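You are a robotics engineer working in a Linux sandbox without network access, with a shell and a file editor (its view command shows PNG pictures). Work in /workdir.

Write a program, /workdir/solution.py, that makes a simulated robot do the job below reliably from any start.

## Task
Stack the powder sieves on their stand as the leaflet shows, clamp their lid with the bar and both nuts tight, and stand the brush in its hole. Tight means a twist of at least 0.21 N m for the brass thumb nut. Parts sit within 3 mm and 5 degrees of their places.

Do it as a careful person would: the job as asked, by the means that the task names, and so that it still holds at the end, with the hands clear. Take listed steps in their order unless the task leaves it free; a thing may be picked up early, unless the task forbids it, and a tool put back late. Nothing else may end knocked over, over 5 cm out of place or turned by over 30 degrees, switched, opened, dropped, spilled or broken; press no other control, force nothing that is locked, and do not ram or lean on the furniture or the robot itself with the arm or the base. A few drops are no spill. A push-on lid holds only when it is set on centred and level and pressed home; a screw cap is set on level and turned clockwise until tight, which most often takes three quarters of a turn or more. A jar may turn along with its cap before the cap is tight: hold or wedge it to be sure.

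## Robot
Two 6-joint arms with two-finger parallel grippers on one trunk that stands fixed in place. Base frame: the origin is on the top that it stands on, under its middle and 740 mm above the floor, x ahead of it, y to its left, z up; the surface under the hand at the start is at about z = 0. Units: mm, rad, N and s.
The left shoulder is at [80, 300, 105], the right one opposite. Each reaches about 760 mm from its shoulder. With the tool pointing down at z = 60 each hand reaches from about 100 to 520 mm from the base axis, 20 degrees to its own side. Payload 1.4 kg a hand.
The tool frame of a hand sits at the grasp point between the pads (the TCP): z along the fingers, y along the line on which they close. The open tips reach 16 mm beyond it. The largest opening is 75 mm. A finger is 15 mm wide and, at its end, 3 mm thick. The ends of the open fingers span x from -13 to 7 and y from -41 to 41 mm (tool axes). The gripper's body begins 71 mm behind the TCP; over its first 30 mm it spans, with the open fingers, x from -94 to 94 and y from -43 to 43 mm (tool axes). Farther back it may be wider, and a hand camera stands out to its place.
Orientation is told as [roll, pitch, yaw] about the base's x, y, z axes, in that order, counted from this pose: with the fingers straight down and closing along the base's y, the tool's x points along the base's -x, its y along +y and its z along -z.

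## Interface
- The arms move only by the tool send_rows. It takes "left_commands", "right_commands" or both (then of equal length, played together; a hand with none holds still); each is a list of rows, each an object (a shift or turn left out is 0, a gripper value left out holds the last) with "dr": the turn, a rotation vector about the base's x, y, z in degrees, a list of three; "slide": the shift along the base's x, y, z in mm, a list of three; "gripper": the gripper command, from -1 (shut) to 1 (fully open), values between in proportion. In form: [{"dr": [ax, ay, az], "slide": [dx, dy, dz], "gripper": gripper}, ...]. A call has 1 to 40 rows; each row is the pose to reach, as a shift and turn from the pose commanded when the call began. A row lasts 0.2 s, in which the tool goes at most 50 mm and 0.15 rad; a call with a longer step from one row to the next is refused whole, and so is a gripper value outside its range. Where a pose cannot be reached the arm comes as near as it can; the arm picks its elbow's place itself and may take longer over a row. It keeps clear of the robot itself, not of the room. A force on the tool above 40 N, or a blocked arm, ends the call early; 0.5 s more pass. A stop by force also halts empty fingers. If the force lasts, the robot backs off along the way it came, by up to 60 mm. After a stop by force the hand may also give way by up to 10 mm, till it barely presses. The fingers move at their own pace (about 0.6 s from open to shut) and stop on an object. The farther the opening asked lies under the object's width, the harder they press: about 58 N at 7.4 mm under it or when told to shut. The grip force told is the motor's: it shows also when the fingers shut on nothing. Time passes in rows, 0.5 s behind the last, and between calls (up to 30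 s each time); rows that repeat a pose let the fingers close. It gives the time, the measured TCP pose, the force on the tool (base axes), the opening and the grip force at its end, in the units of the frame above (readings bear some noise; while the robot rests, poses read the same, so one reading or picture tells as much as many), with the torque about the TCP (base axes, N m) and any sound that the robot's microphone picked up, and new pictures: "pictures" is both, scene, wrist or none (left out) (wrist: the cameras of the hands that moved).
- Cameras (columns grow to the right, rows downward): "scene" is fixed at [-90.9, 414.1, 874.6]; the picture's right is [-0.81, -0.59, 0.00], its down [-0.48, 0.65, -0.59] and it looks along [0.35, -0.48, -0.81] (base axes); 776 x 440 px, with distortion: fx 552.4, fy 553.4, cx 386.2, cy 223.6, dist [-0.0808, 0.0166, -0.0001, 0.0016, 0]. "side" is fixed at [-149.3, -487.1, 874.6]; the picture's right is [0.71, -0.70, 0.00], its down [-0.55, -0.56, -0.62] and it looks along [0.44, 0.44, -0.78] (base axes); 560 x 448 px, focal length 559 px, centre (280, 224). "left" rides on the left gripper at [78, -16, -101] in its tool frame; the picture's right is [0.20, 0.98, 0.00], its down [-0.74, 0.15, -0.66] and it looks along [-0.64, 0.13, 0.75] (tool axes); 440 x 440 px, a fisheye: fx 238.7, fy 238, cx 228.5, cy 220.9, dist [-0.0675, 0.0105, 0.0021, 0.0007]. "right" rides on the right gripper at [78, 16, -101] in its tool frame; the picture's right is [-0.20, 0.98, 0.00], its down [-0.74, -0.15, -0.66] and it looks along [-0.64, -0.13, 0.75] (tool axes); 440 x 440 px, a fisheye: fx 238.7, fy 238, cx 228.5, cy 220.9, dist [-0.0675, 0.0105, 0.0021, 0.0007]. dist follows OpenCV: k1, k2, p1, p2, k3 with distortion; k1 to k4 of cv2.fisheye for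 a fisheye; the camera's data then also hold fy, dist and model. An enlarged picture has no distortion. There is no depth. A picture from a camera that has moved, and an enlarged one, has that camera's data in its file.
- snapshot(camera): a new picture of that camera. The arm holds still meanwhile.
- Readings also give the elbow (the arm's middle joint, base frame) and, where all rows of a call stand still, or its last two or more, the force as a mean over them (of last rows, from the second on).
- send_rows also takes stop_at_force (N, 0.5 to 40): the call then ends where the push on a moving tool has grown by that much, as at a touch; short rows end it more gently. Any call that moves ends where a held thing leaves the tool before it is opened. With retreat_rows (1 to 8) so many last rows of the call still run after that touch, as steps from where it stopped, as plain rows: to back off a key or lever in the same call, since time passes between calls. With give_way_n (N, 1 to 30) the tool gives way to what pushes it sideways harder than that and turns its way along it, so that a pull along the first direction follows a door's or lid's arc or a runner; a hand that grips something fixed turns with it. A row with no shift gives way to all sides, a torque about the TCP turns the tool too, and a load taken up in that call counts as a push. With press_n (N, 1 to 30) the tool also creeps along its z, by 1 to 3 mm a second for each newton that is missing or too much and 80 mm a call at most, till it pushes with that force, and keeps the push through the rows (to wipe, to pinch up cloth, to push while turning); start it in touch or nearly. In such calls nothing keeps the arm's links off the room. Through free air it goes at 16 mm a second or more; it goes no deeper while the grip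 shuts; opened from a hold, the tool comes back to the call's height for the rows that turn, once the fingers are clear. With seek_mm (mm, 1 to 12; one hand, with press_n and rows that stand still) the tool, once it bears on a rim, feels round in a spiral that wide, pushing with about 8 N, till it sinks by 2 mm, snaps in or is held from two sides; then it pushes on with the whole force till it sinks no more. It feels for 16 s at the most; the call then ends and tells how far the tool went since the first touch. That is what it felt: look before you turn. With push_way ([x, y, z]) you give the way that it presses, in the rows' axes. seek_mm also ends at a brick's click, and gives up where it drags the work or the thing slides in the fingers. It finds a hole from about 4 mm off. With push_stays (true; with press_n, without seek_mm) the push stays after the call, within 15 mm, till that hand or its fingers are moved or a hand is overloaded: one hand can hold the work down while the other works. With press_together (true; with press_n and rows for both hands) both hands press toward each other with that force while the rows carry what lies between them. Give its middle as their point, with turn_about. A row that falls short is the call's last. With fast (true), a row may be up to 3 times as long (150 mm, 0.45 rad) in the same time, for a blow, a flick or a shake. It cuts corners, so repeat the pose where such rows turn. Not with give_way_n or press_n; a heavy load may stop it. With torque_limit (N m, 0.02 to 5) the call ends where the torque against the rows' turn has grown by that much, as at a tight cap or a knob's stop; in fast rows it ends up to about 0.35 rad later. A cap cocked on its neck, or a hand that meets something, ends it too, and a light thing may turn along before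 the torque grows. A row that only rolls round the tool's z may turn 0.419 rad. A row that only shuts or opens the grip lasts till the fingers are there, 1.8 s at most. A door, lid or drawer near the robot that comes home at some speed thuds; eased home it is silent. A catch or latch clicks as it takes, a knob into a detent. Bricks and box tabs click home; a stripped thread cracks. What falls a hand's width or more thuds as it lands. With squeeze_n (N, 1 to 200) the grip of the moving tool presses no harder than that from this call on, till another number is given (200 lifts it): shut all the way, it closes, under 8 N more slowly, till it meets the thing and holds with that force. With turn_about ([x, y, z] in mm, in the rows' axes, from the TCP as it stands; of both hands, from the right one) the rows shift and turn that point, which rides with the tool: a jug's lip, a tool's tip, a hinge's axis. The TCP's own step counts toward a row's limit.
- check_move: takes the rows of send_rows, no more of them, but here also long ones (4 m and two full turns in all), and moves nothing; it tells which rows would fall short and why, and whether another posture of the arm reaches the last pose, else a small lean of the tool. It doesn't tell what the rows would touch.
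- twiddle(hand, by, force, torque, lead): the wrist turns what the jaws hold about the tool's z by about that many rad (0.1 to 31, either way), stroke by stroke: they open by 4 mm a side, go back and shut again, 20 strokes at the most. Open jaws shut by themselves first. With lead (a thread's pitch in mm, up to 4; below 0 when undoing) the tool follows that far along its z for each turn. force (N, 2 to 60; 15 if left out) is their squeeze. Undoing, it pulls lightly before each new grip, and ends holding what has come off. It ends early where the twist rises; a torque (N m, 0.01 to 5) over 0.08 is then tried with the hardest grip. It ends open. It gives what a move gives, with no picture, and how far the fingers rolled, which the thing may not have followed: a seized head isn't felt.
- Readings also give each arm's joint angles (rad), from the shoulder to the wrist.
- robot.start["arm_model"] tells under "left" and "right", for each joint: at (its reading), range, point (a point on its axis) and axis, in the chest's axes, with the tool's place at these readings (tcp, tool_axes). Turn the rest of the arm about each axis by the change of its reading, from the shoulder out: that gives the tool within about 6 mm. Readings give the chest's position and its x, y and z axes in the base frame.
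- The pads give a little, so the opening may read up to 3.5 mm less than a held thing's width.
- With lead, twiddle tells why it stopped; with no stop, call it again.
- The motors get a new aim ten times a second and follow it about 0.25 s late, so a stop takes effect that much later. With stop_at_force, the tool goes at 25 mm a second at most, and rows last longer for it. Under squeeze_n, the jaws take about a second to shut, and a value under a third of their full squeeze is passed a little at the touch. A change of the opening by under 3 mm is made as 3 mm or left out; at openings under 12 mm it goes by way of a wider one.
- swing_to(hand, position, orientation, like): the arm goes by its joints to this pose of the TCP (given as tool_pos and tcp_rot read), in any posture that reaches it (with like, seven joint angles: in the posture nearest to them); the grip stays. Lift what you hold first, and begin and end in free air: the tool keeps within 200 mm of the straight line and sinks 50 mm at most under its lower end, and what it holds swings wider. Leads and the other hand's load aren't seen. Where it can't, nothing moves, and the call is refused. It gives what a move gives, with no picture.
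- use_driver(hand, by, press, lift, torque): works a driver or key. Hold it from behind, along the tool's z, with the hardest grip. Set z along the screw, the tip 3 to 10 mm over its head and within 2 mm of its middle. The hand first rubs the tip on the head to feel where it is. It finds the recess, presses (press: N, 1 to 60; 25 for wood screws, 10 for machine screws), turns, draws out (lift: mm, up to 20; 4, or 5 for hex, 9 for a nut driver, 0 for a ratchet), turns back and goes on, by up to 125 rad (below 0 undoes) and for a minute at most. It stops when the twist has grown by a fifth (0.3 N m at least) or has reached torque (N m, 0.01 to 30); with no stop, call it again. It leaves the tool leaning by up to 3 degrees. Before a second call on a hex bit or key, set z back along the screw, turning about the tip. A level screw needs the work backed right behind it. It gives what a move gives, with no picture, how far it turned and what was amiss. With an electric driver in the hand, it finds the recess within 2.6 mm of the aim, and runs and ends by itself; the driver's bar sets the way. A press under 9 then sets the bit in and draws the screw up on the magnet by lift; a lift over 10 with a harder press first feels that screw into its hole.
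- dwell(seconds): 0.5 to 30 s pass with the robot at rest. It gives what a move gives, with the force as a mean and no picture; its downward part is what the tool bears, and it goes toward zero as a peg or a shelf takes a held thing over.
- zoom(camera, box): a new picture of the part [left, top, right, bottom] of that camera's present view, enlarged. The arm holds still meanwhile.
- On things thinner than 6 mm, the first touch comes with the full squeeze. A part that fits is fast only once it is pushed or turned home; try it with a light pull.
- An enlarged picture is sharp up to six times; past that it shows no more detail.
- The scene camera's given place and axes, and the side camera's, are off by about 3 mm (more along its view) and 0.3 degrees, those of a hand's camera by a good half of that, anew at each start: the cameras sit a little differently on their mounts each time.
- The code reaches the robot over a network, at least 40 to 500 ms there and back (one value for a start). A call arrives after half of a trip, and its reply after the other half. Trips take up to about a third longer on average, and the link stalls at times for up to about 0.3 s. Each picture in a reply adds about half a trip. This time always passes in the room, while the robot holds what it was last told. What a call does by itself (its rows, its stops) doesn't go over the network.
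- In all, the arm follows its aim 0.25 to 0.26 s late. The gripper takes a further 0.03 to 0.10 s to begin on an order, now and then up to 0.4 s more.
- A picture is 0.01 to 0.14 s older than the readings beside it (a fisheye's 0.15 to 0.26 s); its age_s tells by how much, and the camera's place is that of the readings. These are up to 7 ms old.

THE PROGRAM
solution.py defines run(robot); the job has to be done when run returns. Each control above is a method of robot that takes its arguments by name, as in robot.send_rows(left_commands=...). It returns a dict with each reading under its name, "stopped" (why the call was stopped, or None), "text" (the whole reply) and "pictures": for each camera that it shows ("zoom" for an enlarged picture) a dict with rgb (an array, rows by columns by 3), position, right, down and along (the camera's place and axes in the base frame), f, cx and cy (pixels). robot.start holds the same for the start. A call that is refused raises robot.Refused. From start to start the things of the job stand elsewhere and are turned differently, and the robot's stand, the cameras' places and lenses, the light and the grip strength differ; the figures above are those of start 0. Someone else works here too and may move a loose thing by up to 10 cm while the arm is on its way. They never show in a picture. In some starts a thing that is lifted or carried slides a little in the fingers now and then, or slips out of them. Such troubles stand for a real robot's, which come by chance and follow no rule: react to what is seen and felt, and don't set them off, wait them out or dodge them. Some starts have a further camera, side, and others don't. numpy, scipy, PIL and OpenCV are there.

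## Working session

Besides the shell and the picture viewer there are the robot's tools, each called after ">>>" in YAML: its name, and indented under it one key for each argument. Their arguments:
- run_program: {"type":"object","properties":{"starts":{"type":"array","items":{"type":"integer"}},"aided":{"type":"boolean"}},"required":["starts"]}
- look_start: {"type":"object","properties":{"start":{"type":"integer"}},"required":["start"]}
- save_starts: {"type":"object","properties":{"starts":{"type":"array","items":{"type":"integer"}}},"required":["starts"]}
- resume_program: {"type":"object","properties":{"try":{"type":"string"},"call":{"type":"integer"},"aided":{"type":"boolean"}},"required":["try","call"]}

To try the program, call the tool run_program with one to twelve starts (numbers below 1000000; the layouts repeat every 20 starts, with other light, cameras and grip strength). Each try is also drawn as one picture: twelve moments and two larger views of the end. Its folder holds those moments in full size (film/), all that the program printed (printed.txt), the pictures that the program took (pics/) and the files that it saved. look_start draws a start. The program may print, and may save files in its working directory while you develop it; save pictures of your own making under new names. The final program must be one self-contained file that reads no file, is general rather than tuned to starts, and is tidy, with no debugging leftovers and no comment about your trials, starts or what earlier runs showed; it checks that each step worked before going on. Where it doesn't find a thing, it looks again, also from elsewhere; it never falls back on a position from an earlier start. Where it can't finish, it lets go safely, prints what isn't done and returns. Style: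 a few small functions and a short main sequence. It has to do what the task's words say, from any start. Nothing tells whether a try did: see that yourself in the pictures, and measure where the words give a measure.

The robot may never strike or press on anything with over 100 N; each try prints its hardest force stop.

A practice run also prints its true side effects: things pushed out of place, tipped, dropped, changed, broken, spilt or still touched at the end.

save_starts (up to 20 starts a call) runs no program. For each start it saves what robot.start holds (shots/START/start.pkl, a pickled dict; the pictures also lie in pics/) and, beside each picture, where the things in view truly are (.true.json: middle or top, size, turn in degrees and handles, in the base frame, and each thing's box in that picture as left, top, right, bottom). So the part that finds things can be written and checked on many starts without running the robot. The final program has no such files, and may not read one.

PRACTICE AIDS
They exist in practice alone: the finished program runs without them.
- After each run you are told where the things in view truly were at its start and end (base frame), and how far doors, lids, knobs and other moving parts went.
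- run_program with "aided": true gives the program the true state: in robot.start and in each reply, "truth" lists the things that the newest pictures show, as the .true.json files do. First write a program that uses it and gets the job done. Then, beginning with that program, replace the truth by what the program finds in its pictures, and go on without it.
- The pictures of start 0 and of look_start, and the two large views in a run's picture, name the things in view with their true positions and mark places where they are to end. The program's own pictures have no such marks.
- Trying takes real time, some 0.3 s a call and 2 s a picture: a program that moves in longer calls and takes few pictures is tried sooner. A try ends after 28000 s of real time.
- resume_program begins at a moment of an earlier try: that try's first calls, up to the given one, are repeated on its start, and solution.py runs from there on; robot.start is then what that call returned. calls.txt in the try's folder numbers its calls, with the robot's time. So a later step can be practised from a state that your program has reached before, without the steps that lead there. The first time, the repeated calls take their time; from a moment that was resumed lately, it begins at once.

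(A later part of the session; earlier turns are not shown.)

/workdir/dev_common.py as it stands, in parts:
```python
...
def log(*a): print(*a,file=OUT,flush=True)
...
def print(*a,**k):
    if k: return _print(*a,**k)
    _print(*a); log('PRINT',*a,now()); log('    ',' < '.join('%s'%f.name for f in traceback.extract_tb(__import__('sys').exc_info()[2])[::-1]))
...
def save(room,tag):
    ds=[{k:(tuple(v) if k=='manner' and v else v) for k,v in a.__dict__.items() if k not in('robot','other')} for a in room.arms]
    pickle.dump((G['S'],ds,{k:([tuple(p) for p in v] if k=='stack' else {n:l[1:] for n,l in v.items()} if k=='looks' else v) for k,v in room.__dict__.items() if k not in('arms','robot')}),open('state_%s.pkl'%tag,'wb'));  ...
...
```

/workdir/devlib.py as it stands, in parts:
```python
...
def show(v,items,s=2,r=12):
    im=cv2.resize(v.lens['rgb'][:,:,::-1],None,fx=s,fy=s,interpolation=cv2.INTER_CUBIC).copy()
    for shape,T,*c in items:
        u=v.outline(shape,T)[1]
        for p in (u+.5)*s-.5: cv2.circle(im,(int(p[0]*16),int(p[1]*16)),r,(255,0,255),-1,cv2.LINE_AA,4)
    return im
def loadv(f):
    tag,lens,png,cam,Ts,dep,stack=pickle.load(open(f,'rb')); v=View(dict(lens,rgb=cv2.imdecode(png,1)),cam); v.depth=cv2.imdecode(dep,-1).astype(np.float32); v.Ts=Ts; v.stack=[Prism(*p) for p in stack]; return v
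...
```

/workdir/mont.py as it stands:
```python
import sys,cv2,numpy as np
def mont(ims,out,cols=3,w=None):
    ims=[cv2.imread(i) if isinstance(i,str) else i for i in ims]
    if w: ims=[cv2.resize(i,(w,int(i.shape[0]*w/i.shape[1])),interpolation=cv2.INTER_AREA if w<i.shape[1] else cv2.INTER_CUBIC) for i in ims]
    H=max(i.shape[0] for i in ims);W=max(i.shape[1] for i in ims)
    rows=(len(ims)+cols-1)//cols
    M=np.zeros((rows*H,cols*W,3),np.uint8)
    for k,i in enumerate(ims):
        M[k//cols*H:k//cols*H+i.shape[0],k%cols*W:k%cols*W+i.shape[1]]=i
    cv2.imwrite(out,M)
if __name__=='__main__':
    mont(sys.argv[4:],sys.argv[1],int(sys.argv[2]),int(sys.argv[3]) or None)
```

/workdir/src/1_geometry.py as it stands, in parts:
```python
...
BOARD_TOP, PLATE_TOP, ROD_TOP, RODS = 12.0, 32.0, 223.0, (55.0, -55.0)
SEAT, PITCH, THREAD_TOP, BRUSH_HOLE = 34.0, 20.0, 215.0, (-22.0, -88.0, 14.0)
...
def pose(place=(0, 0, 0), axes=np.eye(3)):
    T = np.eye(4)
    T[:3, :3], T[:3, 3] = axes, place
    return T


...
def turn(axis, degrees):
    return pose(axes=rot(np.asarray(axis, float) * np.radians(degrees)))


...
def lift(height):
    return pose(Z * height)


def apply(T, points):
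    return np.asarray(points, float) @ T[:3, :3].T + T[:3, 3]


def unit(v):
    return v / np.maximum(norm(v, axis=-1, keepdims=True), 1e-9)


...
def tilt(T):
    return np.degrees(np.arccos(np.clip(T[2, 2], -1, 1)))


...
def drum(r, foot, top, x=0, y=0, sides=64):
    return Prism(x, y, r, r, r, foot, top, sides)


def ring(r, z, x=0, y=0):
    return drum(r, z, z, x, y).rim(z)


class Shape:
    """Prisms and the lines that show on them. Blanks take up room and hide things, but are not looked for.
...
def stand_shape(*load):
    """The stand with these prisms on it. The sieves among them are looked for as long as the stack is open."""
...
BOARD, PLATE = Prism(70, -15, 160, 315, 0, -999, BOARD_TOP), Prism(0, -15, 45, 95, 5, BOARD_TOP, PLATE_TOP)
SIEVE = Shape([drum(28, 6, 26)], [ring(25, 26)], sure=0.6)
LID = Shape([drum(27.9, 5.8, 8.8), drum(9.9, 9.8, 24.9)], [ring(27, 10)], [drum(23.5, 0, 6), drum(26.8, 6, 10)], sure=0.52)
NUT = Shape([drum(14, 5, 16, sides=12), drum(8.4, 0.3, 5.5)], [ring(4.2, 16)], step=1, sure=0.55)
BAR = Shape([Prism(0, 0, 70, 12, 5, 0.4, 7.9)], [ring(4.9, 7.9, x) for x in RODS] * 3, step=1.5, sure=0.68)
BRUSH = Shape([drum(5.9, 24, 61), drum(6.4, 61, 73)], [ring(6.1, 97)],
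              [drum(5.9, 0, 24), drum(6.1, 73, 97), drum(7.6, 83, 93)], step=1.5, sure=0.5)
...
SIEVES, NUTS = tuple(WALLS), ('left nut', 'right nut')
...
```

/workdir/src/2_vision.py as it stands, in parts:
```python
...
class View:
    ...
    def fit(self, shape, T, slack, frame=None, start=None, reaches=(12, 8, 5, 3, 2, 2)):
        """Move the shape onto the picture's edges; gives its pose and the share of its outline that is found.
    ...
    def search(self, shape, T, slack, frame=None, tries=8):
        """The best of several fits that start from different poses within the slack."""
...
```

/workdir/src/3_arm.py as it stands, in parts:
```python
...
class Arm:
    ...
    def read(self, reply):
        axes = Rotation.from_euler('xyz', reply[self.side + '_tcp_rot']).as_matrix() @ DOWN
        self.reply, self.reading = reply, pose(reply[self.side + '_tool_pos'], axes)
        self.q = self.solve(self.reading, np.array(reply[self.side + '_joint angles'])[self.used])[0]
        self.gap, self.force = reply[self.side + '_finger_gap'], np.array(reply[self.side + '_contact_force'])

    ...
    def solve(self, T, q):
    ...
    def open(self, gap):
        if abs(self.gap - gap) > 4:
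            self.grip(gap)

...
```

```bash
cd /workdir && cp bak/src_030/2_vision.py src/ && cd runs && for s in 4 7; do echo "=== $s"; a=$(grep -n "SAVED left_nut" 030_start$s/log.txt | cut -d: -f1); b=$(grep -n "DONE left nut" 030_start$s/log.txt | cut -d: -f1); sed -n "$a,${b}p" 030_start$s/log.txt | grep -E "PRINT|plan|grip|fused|NOTE|watch" | sed -e "s/\[\"stopped in row \([0-9]*\).*\"\]/stop \1/" | cut -c1-150 | head -28; done
```

```text
=== 4
 plan left nut [151.   87.6  10.7] t0 route ('left', (0, 0, 13), 30, -93, 2, 11, (-45, 2, 21)) [t1196 c882 cpu146 22:53]
   grip 25.1 50.0 F [-0.4 -0.7 -0.2]
  watch from [-133.7 -205.5   91.3] [t1229 c905 cpu148 22:54]
  fused [  0.9  54.6 233.2   0.1  -0.5 -45.4] TRUE nut [  0.  55. 234.] t1 y-120 F [ 1.3 -0.7  1.9]
  fused [ -0.3  55.  225.6  -0.    0.1 -45. ] TRUE nut [ -1.  55. 227.] t0 y-120 F [-1.9  1.  -2.8]
  NOTE left stop 7 F [-1.4  1.  -4.5] gap 25.1 at [ -3.1  59.1 242. ] [t1253 c931 cpu150 22:54]
  fused [ -0.3  55.  220.3  -0.1  -0.2 -45. ] TRUE nut [  0.  55. 222.] t0 y-120 F [-1.4  1.  -4.5]
  fused [ -0.   54.8 232.6   0.    0.4 -45. ] TRUE nut [  0.  55. 234.] t0 y-120 F [ 2.6 -2.7  2.7]
  fused [  0.2  55.5 225.7   0.1  -0.  -45.1] TRUE nut [  0.  56. 227.] t0 y-120 F [ 2.  -1.8  1.1]
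  NOTE left stop 7 F [-1.5  1.1 -4.1] gap 25.1 at [ -3.9  58.5 242.4] [t1277 c957 cpu152 22:55]
  fused [  0.2  55.6 221.2  -0.3  -0.7 -44.6] TRUE nut [  0.  56. 222.] t1 y-120 F [-1.5  1.1 -4.1]
  fused [ -0.6  53.8 233.2   0.   -0.1 -45.1] TRUE nut [ -1.  54. 234.] t0 y-120 F [-0.4 -1.3  0.9]
  fused [  0.7  55.1 227.   -0.3  -0.4 -44.8] TRUE nut [  0.  55. 228.] t0 y-120 F [-0.9 -0.2 -0.5]
  NOTE left stop 7 F [-2.8  2.7 -2.7] gap 25.1 at [ -4.7  59.5 242.6] [t1303 c985 cpu154 22:55]
  fused [ -1.2  55.9 221.7  -0.2  -0.8 -44.9] TRUE nut [ -2.  56. 223.] t1 y-120 F [-2.8  2.7 -2.7]
  fused [ -0.2  55.  233.1   0.1  -0.1 -45.1] TRUE nut [ -1.  55. 234.] t0 y-120 F [ 0.5 -0.2  2.1]
  fused [ -0.3  54.2 225.6  -0.1  -0.  -44.9] TRUE nut [ -1.  55. 227.] t0 y-120 F [-2.4 -0.2 -3.5]
  NOTE left stop 6 F [-2.6  2.3 -4.5] gap 25.1 at [ -3.9  59.3 243.1] [t1326 c1011 cpu155 22:56]
  fused [ -0.8  55.8 221.7  -0.3  -0.3 -44.9] TRUE nut [ -1.  56. 223.] t0 y-120 F [-2.6  2.3 -4.5]
PRINT left nut: it does not go home [t1326 c1015 cpu156 22:56]
 plan left nut [ 128.8 -106.9   12. ] t0 route ('left', (0, 0, 13), 30, 0, 2, 13, (-45, 2, 21)) [t1335 c1020 cpu157 22:56]
  NOTE left stop 17 F [-4.   4.2 -1.7] gap 25.1 at [ 123.7 -104.7   34. ] [t1348 c1025 cpu159 22:56]
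 plan left nut [ 128.5 -105.1   12.5] t0 route ('left', (0, 0, 13), 30, -74, 2, 13, (-45, 2, 21)) [t1375 c1040 cpu164 22:57]
   grip 27.0 50.4 F [ 4.5 -4.2  2.9]
  watch from [-121.  -239.2  125.1] [t1421 c1074 cpu166 22:57]
  fused [  0.5  52.8 234.   -0.3  -0.4 -45.5] TRUE nut [  0.  53. 235.] t1 y-31 F [-1.2  2.  -2.5]
  fused [  0.7  55.1 225.3  -0.2  -0.1 -44.8] TRUE nut [  1.  55. 226.] t0 y-30 F [ 2.1 -2.7  3.1]
  NOTE left stop 7 F [-2.   2.5 -3.8] gap 27.0 at [ -3.9  57.8 242.5] [t1449 c1103 cpu167 22:58]
=== 7
 plan left nut [188.7 -44.   11.7] t0 route ('left', (0, 0, 13), 35, -38, 2, 12, (-75, 2, 21)) [t1144 c870 cpu138 22:53]
   grip 26.8 60.3 F [ 0.   0.5 -0.1]
  watch from [-156.4 -178.5  119. ] [t1182 c894 cpu141 22:53]
  fused [ -0.9  52.4 232.9   0.2   0.1 -74.9] TRUE nut [  0.  53. 234.] t0 y-120 F [ 2.  -1.7  3.1]
  fused [  0.7  55.7 225.7  -0.3  -0.  -75.1] TRUE nut [  1.  56. 227.] t0 y-120 F [-2.1  2.3 -3.7]
  NOTE left stop 7 F [-3.   4.5 -4.1] gap 26.8 at [ -2.8  61.  242.5] [t1217 c927 cpu144 22:54]
  fused [ -1.6  55.2 221.8  -0.3  -0.9 -75. ] TRUE nut [ -1.  56. 223.] t1 y-120 F [-3.   4.5 -4.1]
  fused [ -0.   54.5 233.4   0.1   0.3 -74.8] TRUE nut [  0.  55. 234.] t0 y-120 F [-0.9  1.7 -4.2]
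  fused [  0.3  54.7 225.1  -0.1  -0.2 -75.3] TRUE nut [  0.  55. 226.] t0 y-120 F [ 3.5 -4.   3.4]
  NOTE left stop 8 F [-2.3  3.5 -2.8] gap 26.8 at [ -3.4  61.3 242. ] [t1244 c955 cpu146 22:55]
  fused [ -0.4  56.4 221.6  -0.4  -0.8 -74.9] TRUE nut [  0.  57. 223.] t1 y-120 F [-2.3  3.5 -2.8]
  fused [ -0.3  54.4 233.4  -0.1   0.1 -75.3] TRUE nut [  0.  55. 234.] t0 y-120 F [-1.   1.5 -2.6]
  fused [ -0.9  55.2 225.3  -0.1   0.3 -75.2] TRUE nut [ -1.  56. 227.] t0 y-120 F [ 0.   0.5 -2.3]
  NOTE left stop 8 F [-3.4  2.8 -4.5] gap 26.8 at [ -2.3  61.  242. ] [t1264 c977 cpu148 22:55]
  fused [  0.2  55.7 221.7  -0.7  -0.9 -74.8] TRUE nut [  0.  56. 223.] t1 y-120 F [-3.4  2.8 -4.5]
  fused [ -1.3  55.3 231.6   0.3   0.5 -75.2] TRUE nut [ -1.  56. 233.] t0 y-120 F [ 0.3 -0.5  0. ]
  fused [ -0.3  54.1 225.7  -0.1  -0.4 -74.8] TRUE nut [  0.  55. 227.] t0 y-120 F [-1.5  1.  -3.7]
  NOTE left stop 6 F [-3.6  3.8 -4.8] gap 26.8 at [ -1.6  60.1 242.2] [t1291 c1005 cpu151 22:56]
  fused [  0.7  55.2 221.3  -0.3  -0.5 -75. ] TRUE nut [  1.  56. 223.] t1 y-120 F [-3.6  3.8 -4.8]
PRINT left nut: it does not go home [t1291 c1009 cpu151 22:56]
 plan left nut [ 19.5 167.   12. ] t0 route ('left', (0, 0, 13), 35, -29, 2, 13, (-75, 2, 21)) [t1301 c1014 cpu154 22:56]
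  NOTE left stop 17 F [-1.5  2.1  0.8] gap 26.8 at [ 16.8 172.5  31.8] [t1311 c1019 cpu154 22:56]
 plan left nut [ 16.5 167.   10.6] t1 route ('left', (0, 0, 13), 35, -15, 2, 11, (-75, 2, 21)) [t1336 c1034 cpu157 22:56]
   grip 25.0 60.0 F [0.6 0.4 2.4]
  watch from [-195.2 -144.9  100.6] [t1370 c1057 cpu159 22:57]
  fused [ -0.5  53.7 231.9   0.3   0.1 -75.2] TRUE nut [  0.  54. 233.] t0 y180 F [ 1.4 -2.2  1.7]
  fused [  0.9  55.3 225.1   0.   -0.4 -74.8] TRUE nut [  1.  56. 227.] t0 y180 F [ 1.3 -2.8  1.9]
  fused [ -0.2  54.6 213.8   0.1  -0.2 -75.4] TRUE nut [  0.  55. 215.] t0 y180 F [ 2.3 -2.3  5.2]
```

```bash
cd /workdir/runs && for s in 0 4 6 7 12 19; do echo "=== $s"; awk '/fused/{l=$0} /let go/{print l}' 030_start$s/log.txt | sed -e 's/ F \[.*//' -e 's/  fused //' | cut -c1-110; grep -c "fused" 030_start$s/log.txt; done; ls 030_start0/*.json 030_start0/pics | head
```

```text
=== 0
[-0.1  0.3 34.7 -0.1 -0.  -0. ] TRUE pan [ 0.  1. 36.] t0 y-30
[-0.6 -0.1 53.1  0.   0.3  0. ] TRUE white [-1.  0. 54.] t0 y22
[-0.2 -0.9 73.9  0.   1.  -0. ] TRUE blue [ 0.  0. 74.] t0 y-132
[  0.5   0.1  93.3  -0.2   0.  -15. ] TRUE yellow [ 0.  0. 94.] t1 y175
[ -0.2  -1.1 113.8   0.2   0.1  -0. ] TRUE green [  0.  -1. 114.] t0 y-168
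[ -0.1  -0.7 133.2  -0.1   0.2   0. ] TRUE red [  0.  -1. 134.] t0 y-150
[ -0.7  -1.1 153.4  -0.    0.3  60. ] TRUE black [ -1.  -1. 154.] t0 y121
[  0.2  -0.2 174.2  -0.   -0.3  30. ] TRUE lid [  0.   0. 174.] t0 y-113
[ -0.2   0.1 199.   -0.1  -0.2  90.1] TRUE bar [  0.   0. 201.] t1 y-90
[  0.5  54.6 214.7   0.1   0.2  60.3] TRUE nut [  0.  55. 215.] t0 y-105
[  0.2 -55.6 214.3   0.2  -0.3  59.7] TRUE nut [  0. -55. 215.] t0 y-75
[-22.  -88.5  13.6   0.7  -0.7  74.7] TRUE brush [-21.  -85.   18.5] t3 y-76
36
=== 4

[-0.5 -0.8 33.3  0.1  0.2 -0.1] TRUE pan [ 0. -1. 35.] t0 y-118
[-0.5 -0.8 33.3  0.1  0.2 -0.1] TRUE pan [ 0. -1. 35.] t0 y-118
[ 0.3  0.2 52.9 -0.7  0.2  0.2] TRUE white [ 0.  1. 54.] t1 y171
[-0.5 -1.1 73.  -0.3  0.5 -0.1] TRUE blue [ 0. -1. 74.] t0 y37
[-0.6  0.6 93.7 -0.   0.4 -0.1] TRUE yellow [-1.  1. 94.] t0 y125
[ -1.6  -0.5 114.7   0.3  -0.1   0.1] TRUE green [ -2.   0. 114.] t1 y-173
[ -1.2   0.7 134.5  -0.2   0.2 -14.9] TRUE red [ -2.   1. 134.] t1 y76
[  0.8   0.6 154.2  -0.2  -1.  -44.7] TRUE black [  0.   1. 155.] t2 y-45
[  0.3  -0.1 173.6   0.1   0.1  59.8] TRUE lid [  0.   0. 174.] t0 y-42
[ -1.1  -0.1 198.8  -0.    0.2 -90. ] TRUE bar [ -1.   0. 200.] t1 y-90
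[ -0.8  55.8 221.7  -0.3  -0.3 -44.9] TRUE nut [ -1.  56. 223.] t0 y-120
[  0.2  55.  214.3  -0.1   0.1 -44.9] TRUE nut [  0.  55. 215.] t0 y-30
[ -0.2 -55.4 212.   -0.1  -0.2  60.2] TRUE nut [  0. -55. 215.] t0 y-45
51
=== 6
[-0.   0.1 33.   0.1 -0.3  0.1] TRUE pan [ 0.  0. 34.] t1 y-79
[-0.7 -0.3 52.7 -0.   0.3 -0.1] TRUE white [-1.  0. 54.] t0 y-101
[-0.2 -1.5 73.2 -0.1 -0.4 -0. ] TRUE blue [ 0. -1. 74.] t1 y-55
[-0.4  0.6 94.4 -0.2  0.2  0.1] TRUE yellow [-1.  1. 94.] t0 y-60
[ -1.    0.2 114.1  -0.1   0.1  -0.1] TRUE green [ -1.   1. 114.] t0 y49
[ -0.8  -0.2 134.1  -0.1   0.1 -15. ] TRUE red [ -2.   1. 134.] t1 y46
[ -1.3   0.6 154.6  -0.4   0.1 -15.1] TRUE black [ -2.   1. 154.] t1 y-69
[ -0.3  -0.3 173.9  -0.   -0.4 -60.1] TRUE lid [ -2.   0. 174.] t1 y-96
[  0.2  -1.  198.5   0.7   0.1 -89.6] TRUE bar [  0.  -1. 200.] t0 y90
[  0.3  54.8 214.5  -0.1  -0.1 -45.7] TRUE nut [  0.  55. 215.] t0 y119
[  0.2 -55.1 213.7  -0.1   0.1 -59.6] TRUE nut [  0. -55. 215.] t0 y-134
[-21.6 -87.8  16.9   0.2   1.5  60.7] TRUE brush [-23.  -86.   18.5] t2 y-121
36
=== 7
[ 0.3 -0.5 32.7 -0.4 -0.2 -0.1] TRUE pan [ 1.  0. 34.] t1 y15
[-0.2  0.9 52.9 -0.   0.1  0.1] TRUE white [-1.  1. 54.] t0 y58
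[-0.7 -0.4 74.6  0.1  0.8  0.2] TRUE blue [ 0.  0. 74.] t0 y142
[-0.7  0.7 93.2  0.   0.2  0.1] TRUE yellow [-1.  1. 94.] t0 y-177
[ -0.3  -1.1 114.    0.1  -0.   -0.1] TRUE green [  0.  -1. 114.] t0 y-76
[ -1.1  -0.5 133.9  -0.1   0.3  15.1] TRUE red [ -1.   0. 134.] t0 y29
[ -0.1   0.7 155.3  -0.3  -0.  -45.1] TRUE black [ -1.   1. 155.] t1 y12
[ -0.1   0.7 155.3  -0.3  -0.  -45.1] TRUE black [ -1.   1. 155.] t1 y12
[  0.1  -0.9 174.2  -0.5  -0.5 -59.9] TRUE lid [ -1.   0. 174.] t1 y-34
[ -0.9   0.4 199.4   0.2   0.2 -89.9] TRUE bar [ -1.   1. 200.] t0 y-90
[  0.7  55.2 221.3  -0.3  -0.5 -75. ] TRUE nut [  1.  56. 223.] t1 y-120
[ -0.2  54.6 213.8   0.1  -0.2 -75.4] TRUE nut [  0.  55. 215.] t0 y180
[  0.1 -55.4 214.    0.1  -0.4  45.7] TRUE nut [  0. -55. 215.] t0 y-119
57
=== 12
[ 0.3 -0.7 33.   0.2 -0.1 -0.1] TRUE pan [ 1.  0. 34.] t0 y-8
[ 0.   0.1 53.1 -0.2  0.1 -0. ] TRUE white [ 0.  0. 54.] t0 y148
[-0.1 -2.2 73.7 -0.4 -0.  -0.1] TRUE blue [ 0. -2. 74.] t1 y-135
[-0.9  0.5 94.7  0.1  0.3 -0.3] TRUE yellow [-1.  0. 94.] t0 y-28
[ -0.9  -0.2 114.3   0.2   0.1  -0.1] TRUE green [ -2.   0. 114.] t1 y-45
[ -0.9  -0.2 114.3   0.2   0.1  -0.1] TRUE green [ -2.   0. 114.] t1 y-45
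[ -2.7   0.7 134.9  -0.1   0.7   0.3] TRUE red [ -3.   2. 134.] t1 y-175
[ -1.5   0.1 154.8  -0.4   0.2 -30.2] TRUE black [ -3.   0. 154.] t1 y-130
[ -1.2   0.4 174.5  -0.1   0.4 -45.1] TRUE lid [ -4.   1. 174.] t1 y174
32
=== 19
[ 0.1  0.  33.  -0.1 -0.6  0. ] TRUE pan [ 1.  0. 34.] t1 y-86
[-0.2  0.7 52.9 -0.  -0.   0. ] TRUE white [ 0.  1. 54.] t0 y-90
[-0.3 -1.2 73.6 -0.   0.2  0. ] TRUE blue [ 0. -1. 74.] t0 y0
[ -1.2  -0.4  93.8  -0.3  -0.2 -15.2] TRUE yellow [-1.  0. 94.] t1 y147
[ -0.7   0.9 114.2   0.3   0.2   0.1] TRUE green [ -1.   1. 114.] t0 y41
[ -0.7   0.9 114.2   0.3   0.2   0.1] TRUE green [ -1.   1. 114.] t0 y41
[ -0.3   1.2 134.4   0.   -0.  -14.9] TRUE red [ -1.   2. 134.] t1 y-148
[ -0.7   1.4 153.3  -0.2   0.6 -59.9] TRUE black [ -1.   1. 154.] t0 y33
[ -0.2   0.3 173.4   0.1  -0.   60.1] TRUE lid [ -1.   1. 174.] t0 y45
[ -0.2   0.3 173.4   0.1  -0.   60.1] TRUE lid [ -1.   1. 174.] t0 y45
[  0.2   0.  198.1  -0.5   1.   89.9] TRUE bar [  0.   0. 200.] t0 y90
[ -0.   55.  214.4  -0.    0.  -59.5] TRUE nut [  0.  55. 215.] t0 y-164
[  0.3 -55.3 214.4   0.   -0.1 -59.7] TRUE nut [  0. -55. 215.] t0 y-75
33
030_start0/pics:
000_left.json
000_left.png
000_right.json
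000_right.png
000_scene.json
000_scene.png
000_side.json
000_side.png
004_left.jsonls: cannot access '030_start0/*.json': No such file or directory
```

```bash
cd /workdir && cat > t35.py <<'EOF'
from devlib import *
import re
def bare(load):
    s=stand_shape(*load); rods=s.outlined[1:3]
    lines = [ring(r, z, y=y) for y in RODS for r, z in ((3.9, 201), (2.8, ROD_TOP))]+[ring(6.3, PLATE_TOP, *BRUSH_HOLE[:2]), ring(28, PLATE_TOP)]
    return Shape([PLATE,*rods],lines,[drum(28, PLATE_TOP, 39.5),*load]) if load else s
res=[]
for s in (0,4,6,7,12,19):
    run='runs/030_start%d'%s; L=open(run+'/log.txt').read().split('\n')
    for i,l in enumerate(L):
        m=re.match(r'  fused \[([^]]*)\] TRUE (\w+) \[([^]]*)\]',l)
        if not m or m[2] not in (*SIEVES,'lid'): continue
        true=np.array(m[3].split(),float); fz=np.array(m[1].split(),float)
        ns=[int(re.match(r'   see (\d+)',x)[1]) for x in L[i-4:i]]
        vs=[loadv(glob.glob(run+'/o%03d_*.pkl'%n)[0]) for n in ns]
        out=[]; sh=[]
        for shape in (None,bare(vs[1].stack)):
            rows=[];err=[]
            for vp,vst in ((vs[0],vs[1]),(vs[3],vs[2])):
                S=vst.Ts[0]
                if shape: S,q=vst.fit(shape,S,(6,6,6,.015,.015,.025),S@lift(120),reaches=(5,3,2,2)); sh.append(q)
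                rel=inv(vp.camera)@vp.Ts[0]; cam=inv(S)@vst.camera; p=(cam@rel)[:3,3]
                ac=unit(np.cross(Z,p-cam[:3,3]))[:2]; rows.append(ac); err.append(ac@p[:2])
            out.append(np.linalg.solve(rows,err)-true[:2])
        res.append([s,len(vs[1].stack),*true[:2],*out[0],*out[1],min(sh)])
res=np.array(res); np.save('t35.npy',res)
for k in range(8):
    r=res[res[:,1]==k]; print(k,len(r),'with',r[:,4:6].mean(0),r[:,4:6].std(0),'bare',r[:,6:8].mean(0),r[:,6:8].std(0),abs(r[:,6:8]).max(0),'share',np.percentile(r[:,8],[0,50]))
EOF
python3 t35.py
```

```text
0 19 with [-0.35 -0.23] [0.34 0.32] bare [-0.35 -0.23] [0.34 0.32] [0.9  0.67] share [0.69 0.72]
1 30 with [ 0.16 -0.04] [0.32 0.32] bare [ 0.17 -0.04] [0.31 0.31] [0.78 0.81] share [0.69 0.78]
2 18 with [-0.1  -0.37] [0.35 0.24] bare [-0.14 -0.36] [0.35 0.24] [0.81 0.87] share [0.64 0.78]
3 24 with [ 0.2  -0.14] [0.31 0.28] bare [ 0.13 -0.19] [0.32 0.27] [0.56 0.6 ] share [0.74 0.79]
4 22 with [ 0.01 -0.22] [0.61 0.31] bare [-0.27 -0.12] [0.49 0.31] [1.2  0.59] share [0.75 0.78]
5 18 with [ 0.42 -0.43] [0.51 0.51] bare [ 0.   -0.32] [0.38 0.32] [0.78 0.8 ] share [0.75 0.77]
6 18 with [ 0.93 -0.21] [0.57 0.39] bare [ 0.49 -0.33] [0.33 0.51] [1.2  1.17] share [0.69 0.76]
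7 18 with [ 1.25 -0.41] [1.08 0.34] bare [ 0.41 -0.23] [0.48 0.29] [1.36 0.83] share [0.69 0.74]
```

```bash
cd /workdir && cat > t36.py <<'EOF'
from devlib import *
import re
SH={'sieve':SIEVE,'lid':LID,'nut':NUT,'bar':BAR,'brush':BRUSH}
def levelled(shape,T):
    m=shape.points.mean(0)
    return pose(apply(T,m))@turn(Z,np.degrees(np.arctan2(T[1,0],T[0,0])))@pose(-m)
res={}
for s in (0,4,6,7,12,19):
    run='runs/030_start%d'%s
    for l in open(run+'/log.txt'):
        m=re.match(r'   see (\d+) . (\w+) d \[[^]]*\] ([\d.]+) at \[([^]]*)\] t(\d+) TRUE (\w+) \[([^]]*)\] t(\d+)',l)
        if not m or m[2]=='stand' or float(m[3])<.5: continue
        at=np.array(m[4].split(),float); true=np.array(m[7].split(),float)
        if true[2]>25 or norm(at-true)>25 or (m[2]=='brush' and at[0]<50): continue
        v=loadv(glob.glob(run+'/o%03d_*.pkl'%int(m[1]))[0]); T=v.Ts[0]; shape=SH[m[2]]
        if tilt(T)>14: continue
        T1,s1=v.fit(shape,T,(5,5,5,.06,.06,.05),reaches=(2,2))
        T2,s2=v.fit(shape,levelled(shape,T),(6,6,6,.01,.01,.05))
        res.setdefault(m[2],[]).append((int(m[8]),tilt(T),tilt(T2),s2-s1,*(T[:3,3]-true),*(T2[:3,3]-true)))
for k,r in res.items():
    r=np.array(r); print(k,len(r))
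    if k in('bar','brush'): print(r.round(2))
    else:
        f=r[:,0]<3; print(' flat: tilt',np.percentile(r[f,1],[50,90,100]),'->',np.percentile(r[f,2],[50,90,100]),'ds',np.percentile(r[f,3],[0,10,50]),r[f,4:7].std(0),r[f,7:].std(0)); print(r[~f,:4])
EOF
python3 t36.py
```

```text
sieve 108
 flat: tilt [0.45 0.95 3.35] -> [0.39 0.8  1.27] ds [-0.03 -0.01 -0.  ] [2.11 1.72 2.02] [2.08 1.71 2.04]
[]
bar 26
[[ 0.   12.13  0.63 -0.07  3.17  3.08 -7.52  0.09  0.89 -1.5 ]
 [ 0.    1.12  0.27 -0.   -2.14  1.72 -1.96 -2.27  1.75 -1.88]
 [ 0.    2.69  0.75 -0.07  2.    3.91  2.29  1.8   1.23  4.52]
 [ 0.    1.26  0.93 -0.01  0.17  2.37  3.04  0.18  2.05  3.24]
 [ 0.    0.77  0.33 -0.01 -4.56  0.29 -2.96 -4.55  0.33 -2.83]
 [ 0.    0.46  0.29 -0.   -1.91  0.38 -1.84 -1.9   0.44 -1.8 ]
 [ 0.    0.52  0.17  0.   -1.93  0.6  -1.59 -1.93  0.68 -1.53]
 [ 0.    0.8   0.42 -0.01 -6.08 -1.07 -3.43 -6.04 -1.07 -3.42]
 [ 0.    2.09  0.92 -0.03 -8.54  1.79 -1.16 -8.43  1.56 -1.04]
 [ 0.    1.98  1.09 -0.03 -8.37  1.39 -0.65 -8.32  1.3  -0.63]
 [ 0.    1.28  0.53 -0.01  0.45  0.41  0.7   0.21  0.39  0.98]
 [ 0.    0.21  0.21 -0.   -2.36  0.44 -4.45 -2.36  0.47 -4.44]
 [ 0.    1.07  0.62 -0.02 -2.17  0.9  -4.67 -2.14  0.95 -4.65]
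 [ 0.    0.43  0.14 -0.    1.14  0.94  0.76  1.01  0.99  1.08]
 [ 0.    1.07  0.52 -0.01 -7.37  3.19 -1.57 -7.31  3.04 -1.5 ]
 [ 0.    1.24  0.75 -0.01 -6.67  2.2  -1.05 -6.63  2.14 -1.04]
 [ 0.    3.62  0.09 -0.04  1.59 -0.65 -5.7   0.64  0.54 -0.74]
 [ 0.    1.44  0.78  0.03 -3.69 -0.47 -1.83 -3.48 -0.78 -1.98]
 [ 0.    0.83  0.69  0.   -3.42 -0.29 -1.89 -3.41 -0.18 -1.86]
 [ 0.   10.13  0.1  -0.17  0.88 -0.78 -3.77 -0.23 -2.21 -2.07]
 [ 0.    2.38  0.6  -0.05 -3.27 -1.   -5.25 -3.09 -1.08 -3.96]
 [ 0.    2.73  0.74 -0.05 -2.43 -2.73 -6.06 -2.21 -2.75 -4.82]
 [ 0.   11.82  0.9  -0.12 -1.45 -0.24 -7.8  -2.18 -2.88 -4.47]
 [ 0.    3.86  0.81 -0.07 -1.   -1.49 -3.73 -1.14 -1.68 -3.45]
 [ 0.   10.52  0.83 -0.17 -0.78  5.52 12.36 -0.86 -2.31 -1.6 ]
 [ 0.    4.41  0.22  0.   -2.93 -0.68 -0.29 -2.16 -1.64 -0.86]]
nut 37
 flat: tilt [0.42 0.8  0.99] -> [0.27 0.68 0.86] ds [-0.01 -0.01 -0.  ] [1.78 1.3  1.38] [1.74 1.28 1.44]
[]
lid 20
 flat: tilt [0.61 2.6  3.26] -> [0.39 1.02 1.17] ds [-0.08 -0.05 -0.01] [2.14 1.22 4.27] [2.12 1.15 4.57]
[[ 7.    6.68  1.15 -0.37]
 [ 7.    6.54  1.01 -0.39]
 [ 7.    6.62  0.55 -0.45]
 [ 7.    7.49  0.32 -0.04]
 [ 7.    5.95  0.2  -0.21]
 [ 7.    5.94  0.1  -0.29]]
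brush 10
[[ 0.    0.62  0.45 -0.01 -1.21 -4.17 -5.37 -0.8  -4.33 -6.3 ]
 [ 0.    2.65  0.38 -0.05 -5.16  0.12 -3.   -4.25  1.45 -2.74]
 [ 0.    4.6   0.74 -0.11 -7.06 -2.6  -2.69 -3.66  2.05 -2.71]
 [ 6.    5.45  1.39 -0.23  0.2   2.63 -5.6  -4.55 -0.83 -4.6 ]
 [ 0.    0.83  0.65 -0.01  1.61 -2.29 -1.66  1.81 -2.34 -2.31]
 [ 0.    3.27  0.22 -0.   -1.91 -3.01 -2.41 -1.59  1.04 -2.27]
 [ 0.    3.47  0.28 -0.07 -2.21 -4.1  -2.21 -1.69  0.27 -2.16]
 [ 0.    0.13  0.13  0.   -1.28 -1.12 -4.87 -1.34 -1.11 -4.75]
 [ 0.    1.77  0.65  0.04 -5.11  0.92 -3.14 -2.49 -0.32 -4.73]
 [ 0.    0.03  0.02 -0.   -0.2  -0.86 -2.95 -0.19 -0.86 -2.93]]
```

```bash
cd /workdir && cat > t37.py <<'EOF'
exec(open('t36.py').read().split('res={}')[0])
ims=[]
for s in (0,4,6,7,12,19):
    run='runs/030_start%d'%s
    for l in open(run+'/log.txt'):
        m=re.match(r'   see (\d+) . (\w+) d \[[^]]*\] ([\d.]+) at \[([^]]*)\] t(\d+) TRUE (\w+) \[([^]]*)\] t(\d+)',l)
        if not m or m[2]!='bar': continue
        at=np.array(m[4].split(),float); true=np.array(m[7].split(),float)
        if true[2]>25 or norm(at-true)>25: continue
        v=loadv(glob.glob(run+'/o%03d_*.pkl'%int(m[1]))[0]); T=v.Ts[0]; shape=SH[m[2]]
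        T2,s2=v.search(shape,levelled(shape,T),(5,5,5,.025,.025,.05),tries=6)
        print(s,m[1],m[3],'t%.0f'%tilt(T),'-> %.2f t%.1f'%(s2,tilt(T2)),T[:3,3]-true,T2[:3,3]-true)
        if tilt(T)>9 and len(ims)<8: ims+=[show(v,[(BAR,T)],1),show(v,[(BAR,T2)],1)]
cv2.imwrite('v/a.png',np.vstack([np.hstack([cv2.resize(i,(400,400)) for i in ims[k::2]]) for k in (0,1)]))
EOF
python3 t37.py
```

```text
0 27 0.76 t12 -> 0.72 t1.6 [ 3.17  3.08 -7.52] [ 0.53  1.45 -3.2 ]
0 214 0.79 t1 -> 0.80 t0.6 [-2.14  1.72 -1.96] [-2.28  1.75 -1.73]
0 215 0.65 t3 -> 0.64 t2.2 [2.   3.91 2.29] [2.   3.49 2.6 ]
0 216 0.72 t1 -> 0.72 t1.1 [0.17 2.37 3.04] [0.17 2.28 3.1 ]
4 27 0.78 t1 -> 0.80 t1.2 [-4.56  0.29 -2.96] [-4.66  0.4  -2.66]
4 229 0.75 t0 -> 0.75 t0.3 [-1.91  0.38 -1.84] [-1.87  0.32 -1.9 ]
4 230 0.72 t1 -> 0.72 t0.3 [-1.93  0.6  -1.59] [-1.93  0.62 -1.57]
6 33 0.76 t1 -> 0.78 t0.9 [-6.08 -1.07 -3.43] [-6.11 -1.03 -3.36]
6 195 0.83 t2 -> 0.83 t1.8 [-8.54  1.79 -1.16] [-8.51  1.75 -1.14]
6 196 0.79 t2 -> 0.79 t1.8 [-8.37  1.39 -0.65] [-8.36  1.4  -0.65]
7 23 0.80 t1 -> 0.80 t1.0 [0.45 0.41 0.7 ] [0.3  0.4  0.91]
7 239 0.69 t0 -> 0.69 t0.4 [-2.36  0.44 -4.45] [-2.38  0.45 -4.45]
7 240 0.74 t1 -> 0.74 t1.0 [-2.17  0.9  -4.67] [-2.16  0.9  -4.67]
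12 32 0.75 t0 -> 0.77 t0.4 [1.14 0.94 0.76] [0.98 0.97 1.12]
12 233 0.76 t1 -> 0.76 t0.9 [-7.37  3.19 -1.57] [-7.36  3.13 -1.54]
12 234 0.75 t1 -> 0.75 t1.1 [-6.67  2.2  -1.05] [-6.65  2.16 -1.05]
19 43 0.74 t4 -> 0.74 t2.5 [ 1.59 -0.65 -5.7 ] [ 1.32 -0.4  -4.5 ]
19 206 0.75 t1 -> 0.79 t0.9 [-3.69 -0.47 -1.83] [-3.5  -0.77 -1.97]
19 207 0.72 t1 -> 0.71 t0.8 [-3.42 -0.29 -1.89] [-3.42 -0.27 -1.88]
19 222 0.70 t10 -> 0.54 t0.4 [ 0.88 -0.78 -3.77] [-0.17 -2.18 -2.32]
19 226 0.81 t2 -> 0.78 t1.9 [-3.27 -1.   -5.25] [-3.21 -1.   -5.  ]
19 230 0.85 t3 -> 0.84 t2.2 [-2.43 -2.73 -6.06] [-2.4  -2.74 -5.9 ]
19 234 0.74 t12 -> 0.68 t2.8 [-1.45 -0.24 -7.8 ] [-2.37 -2.76 -5.37]
19 238 0.75 t4 -> 0.72 t2.5 [-1.   -1.49 -3.73] [-1.05 -1.55 -3.5 ]
19 242 0.70 t11 -> 0.58 t2.8 [-0.78  5.52 12.36] [-0.69 -1.75 -1.09]
19 243 0.49 t10 -> 0.62 t0.9 [-3.53  0.93  2.83] [-1.55 -2.39 -0.96]
19 244 0.52 t4 -> 0.70 t0.3 [-2.93 -0.68 -0.29] [-2.15 -1.63 -0.86]
```

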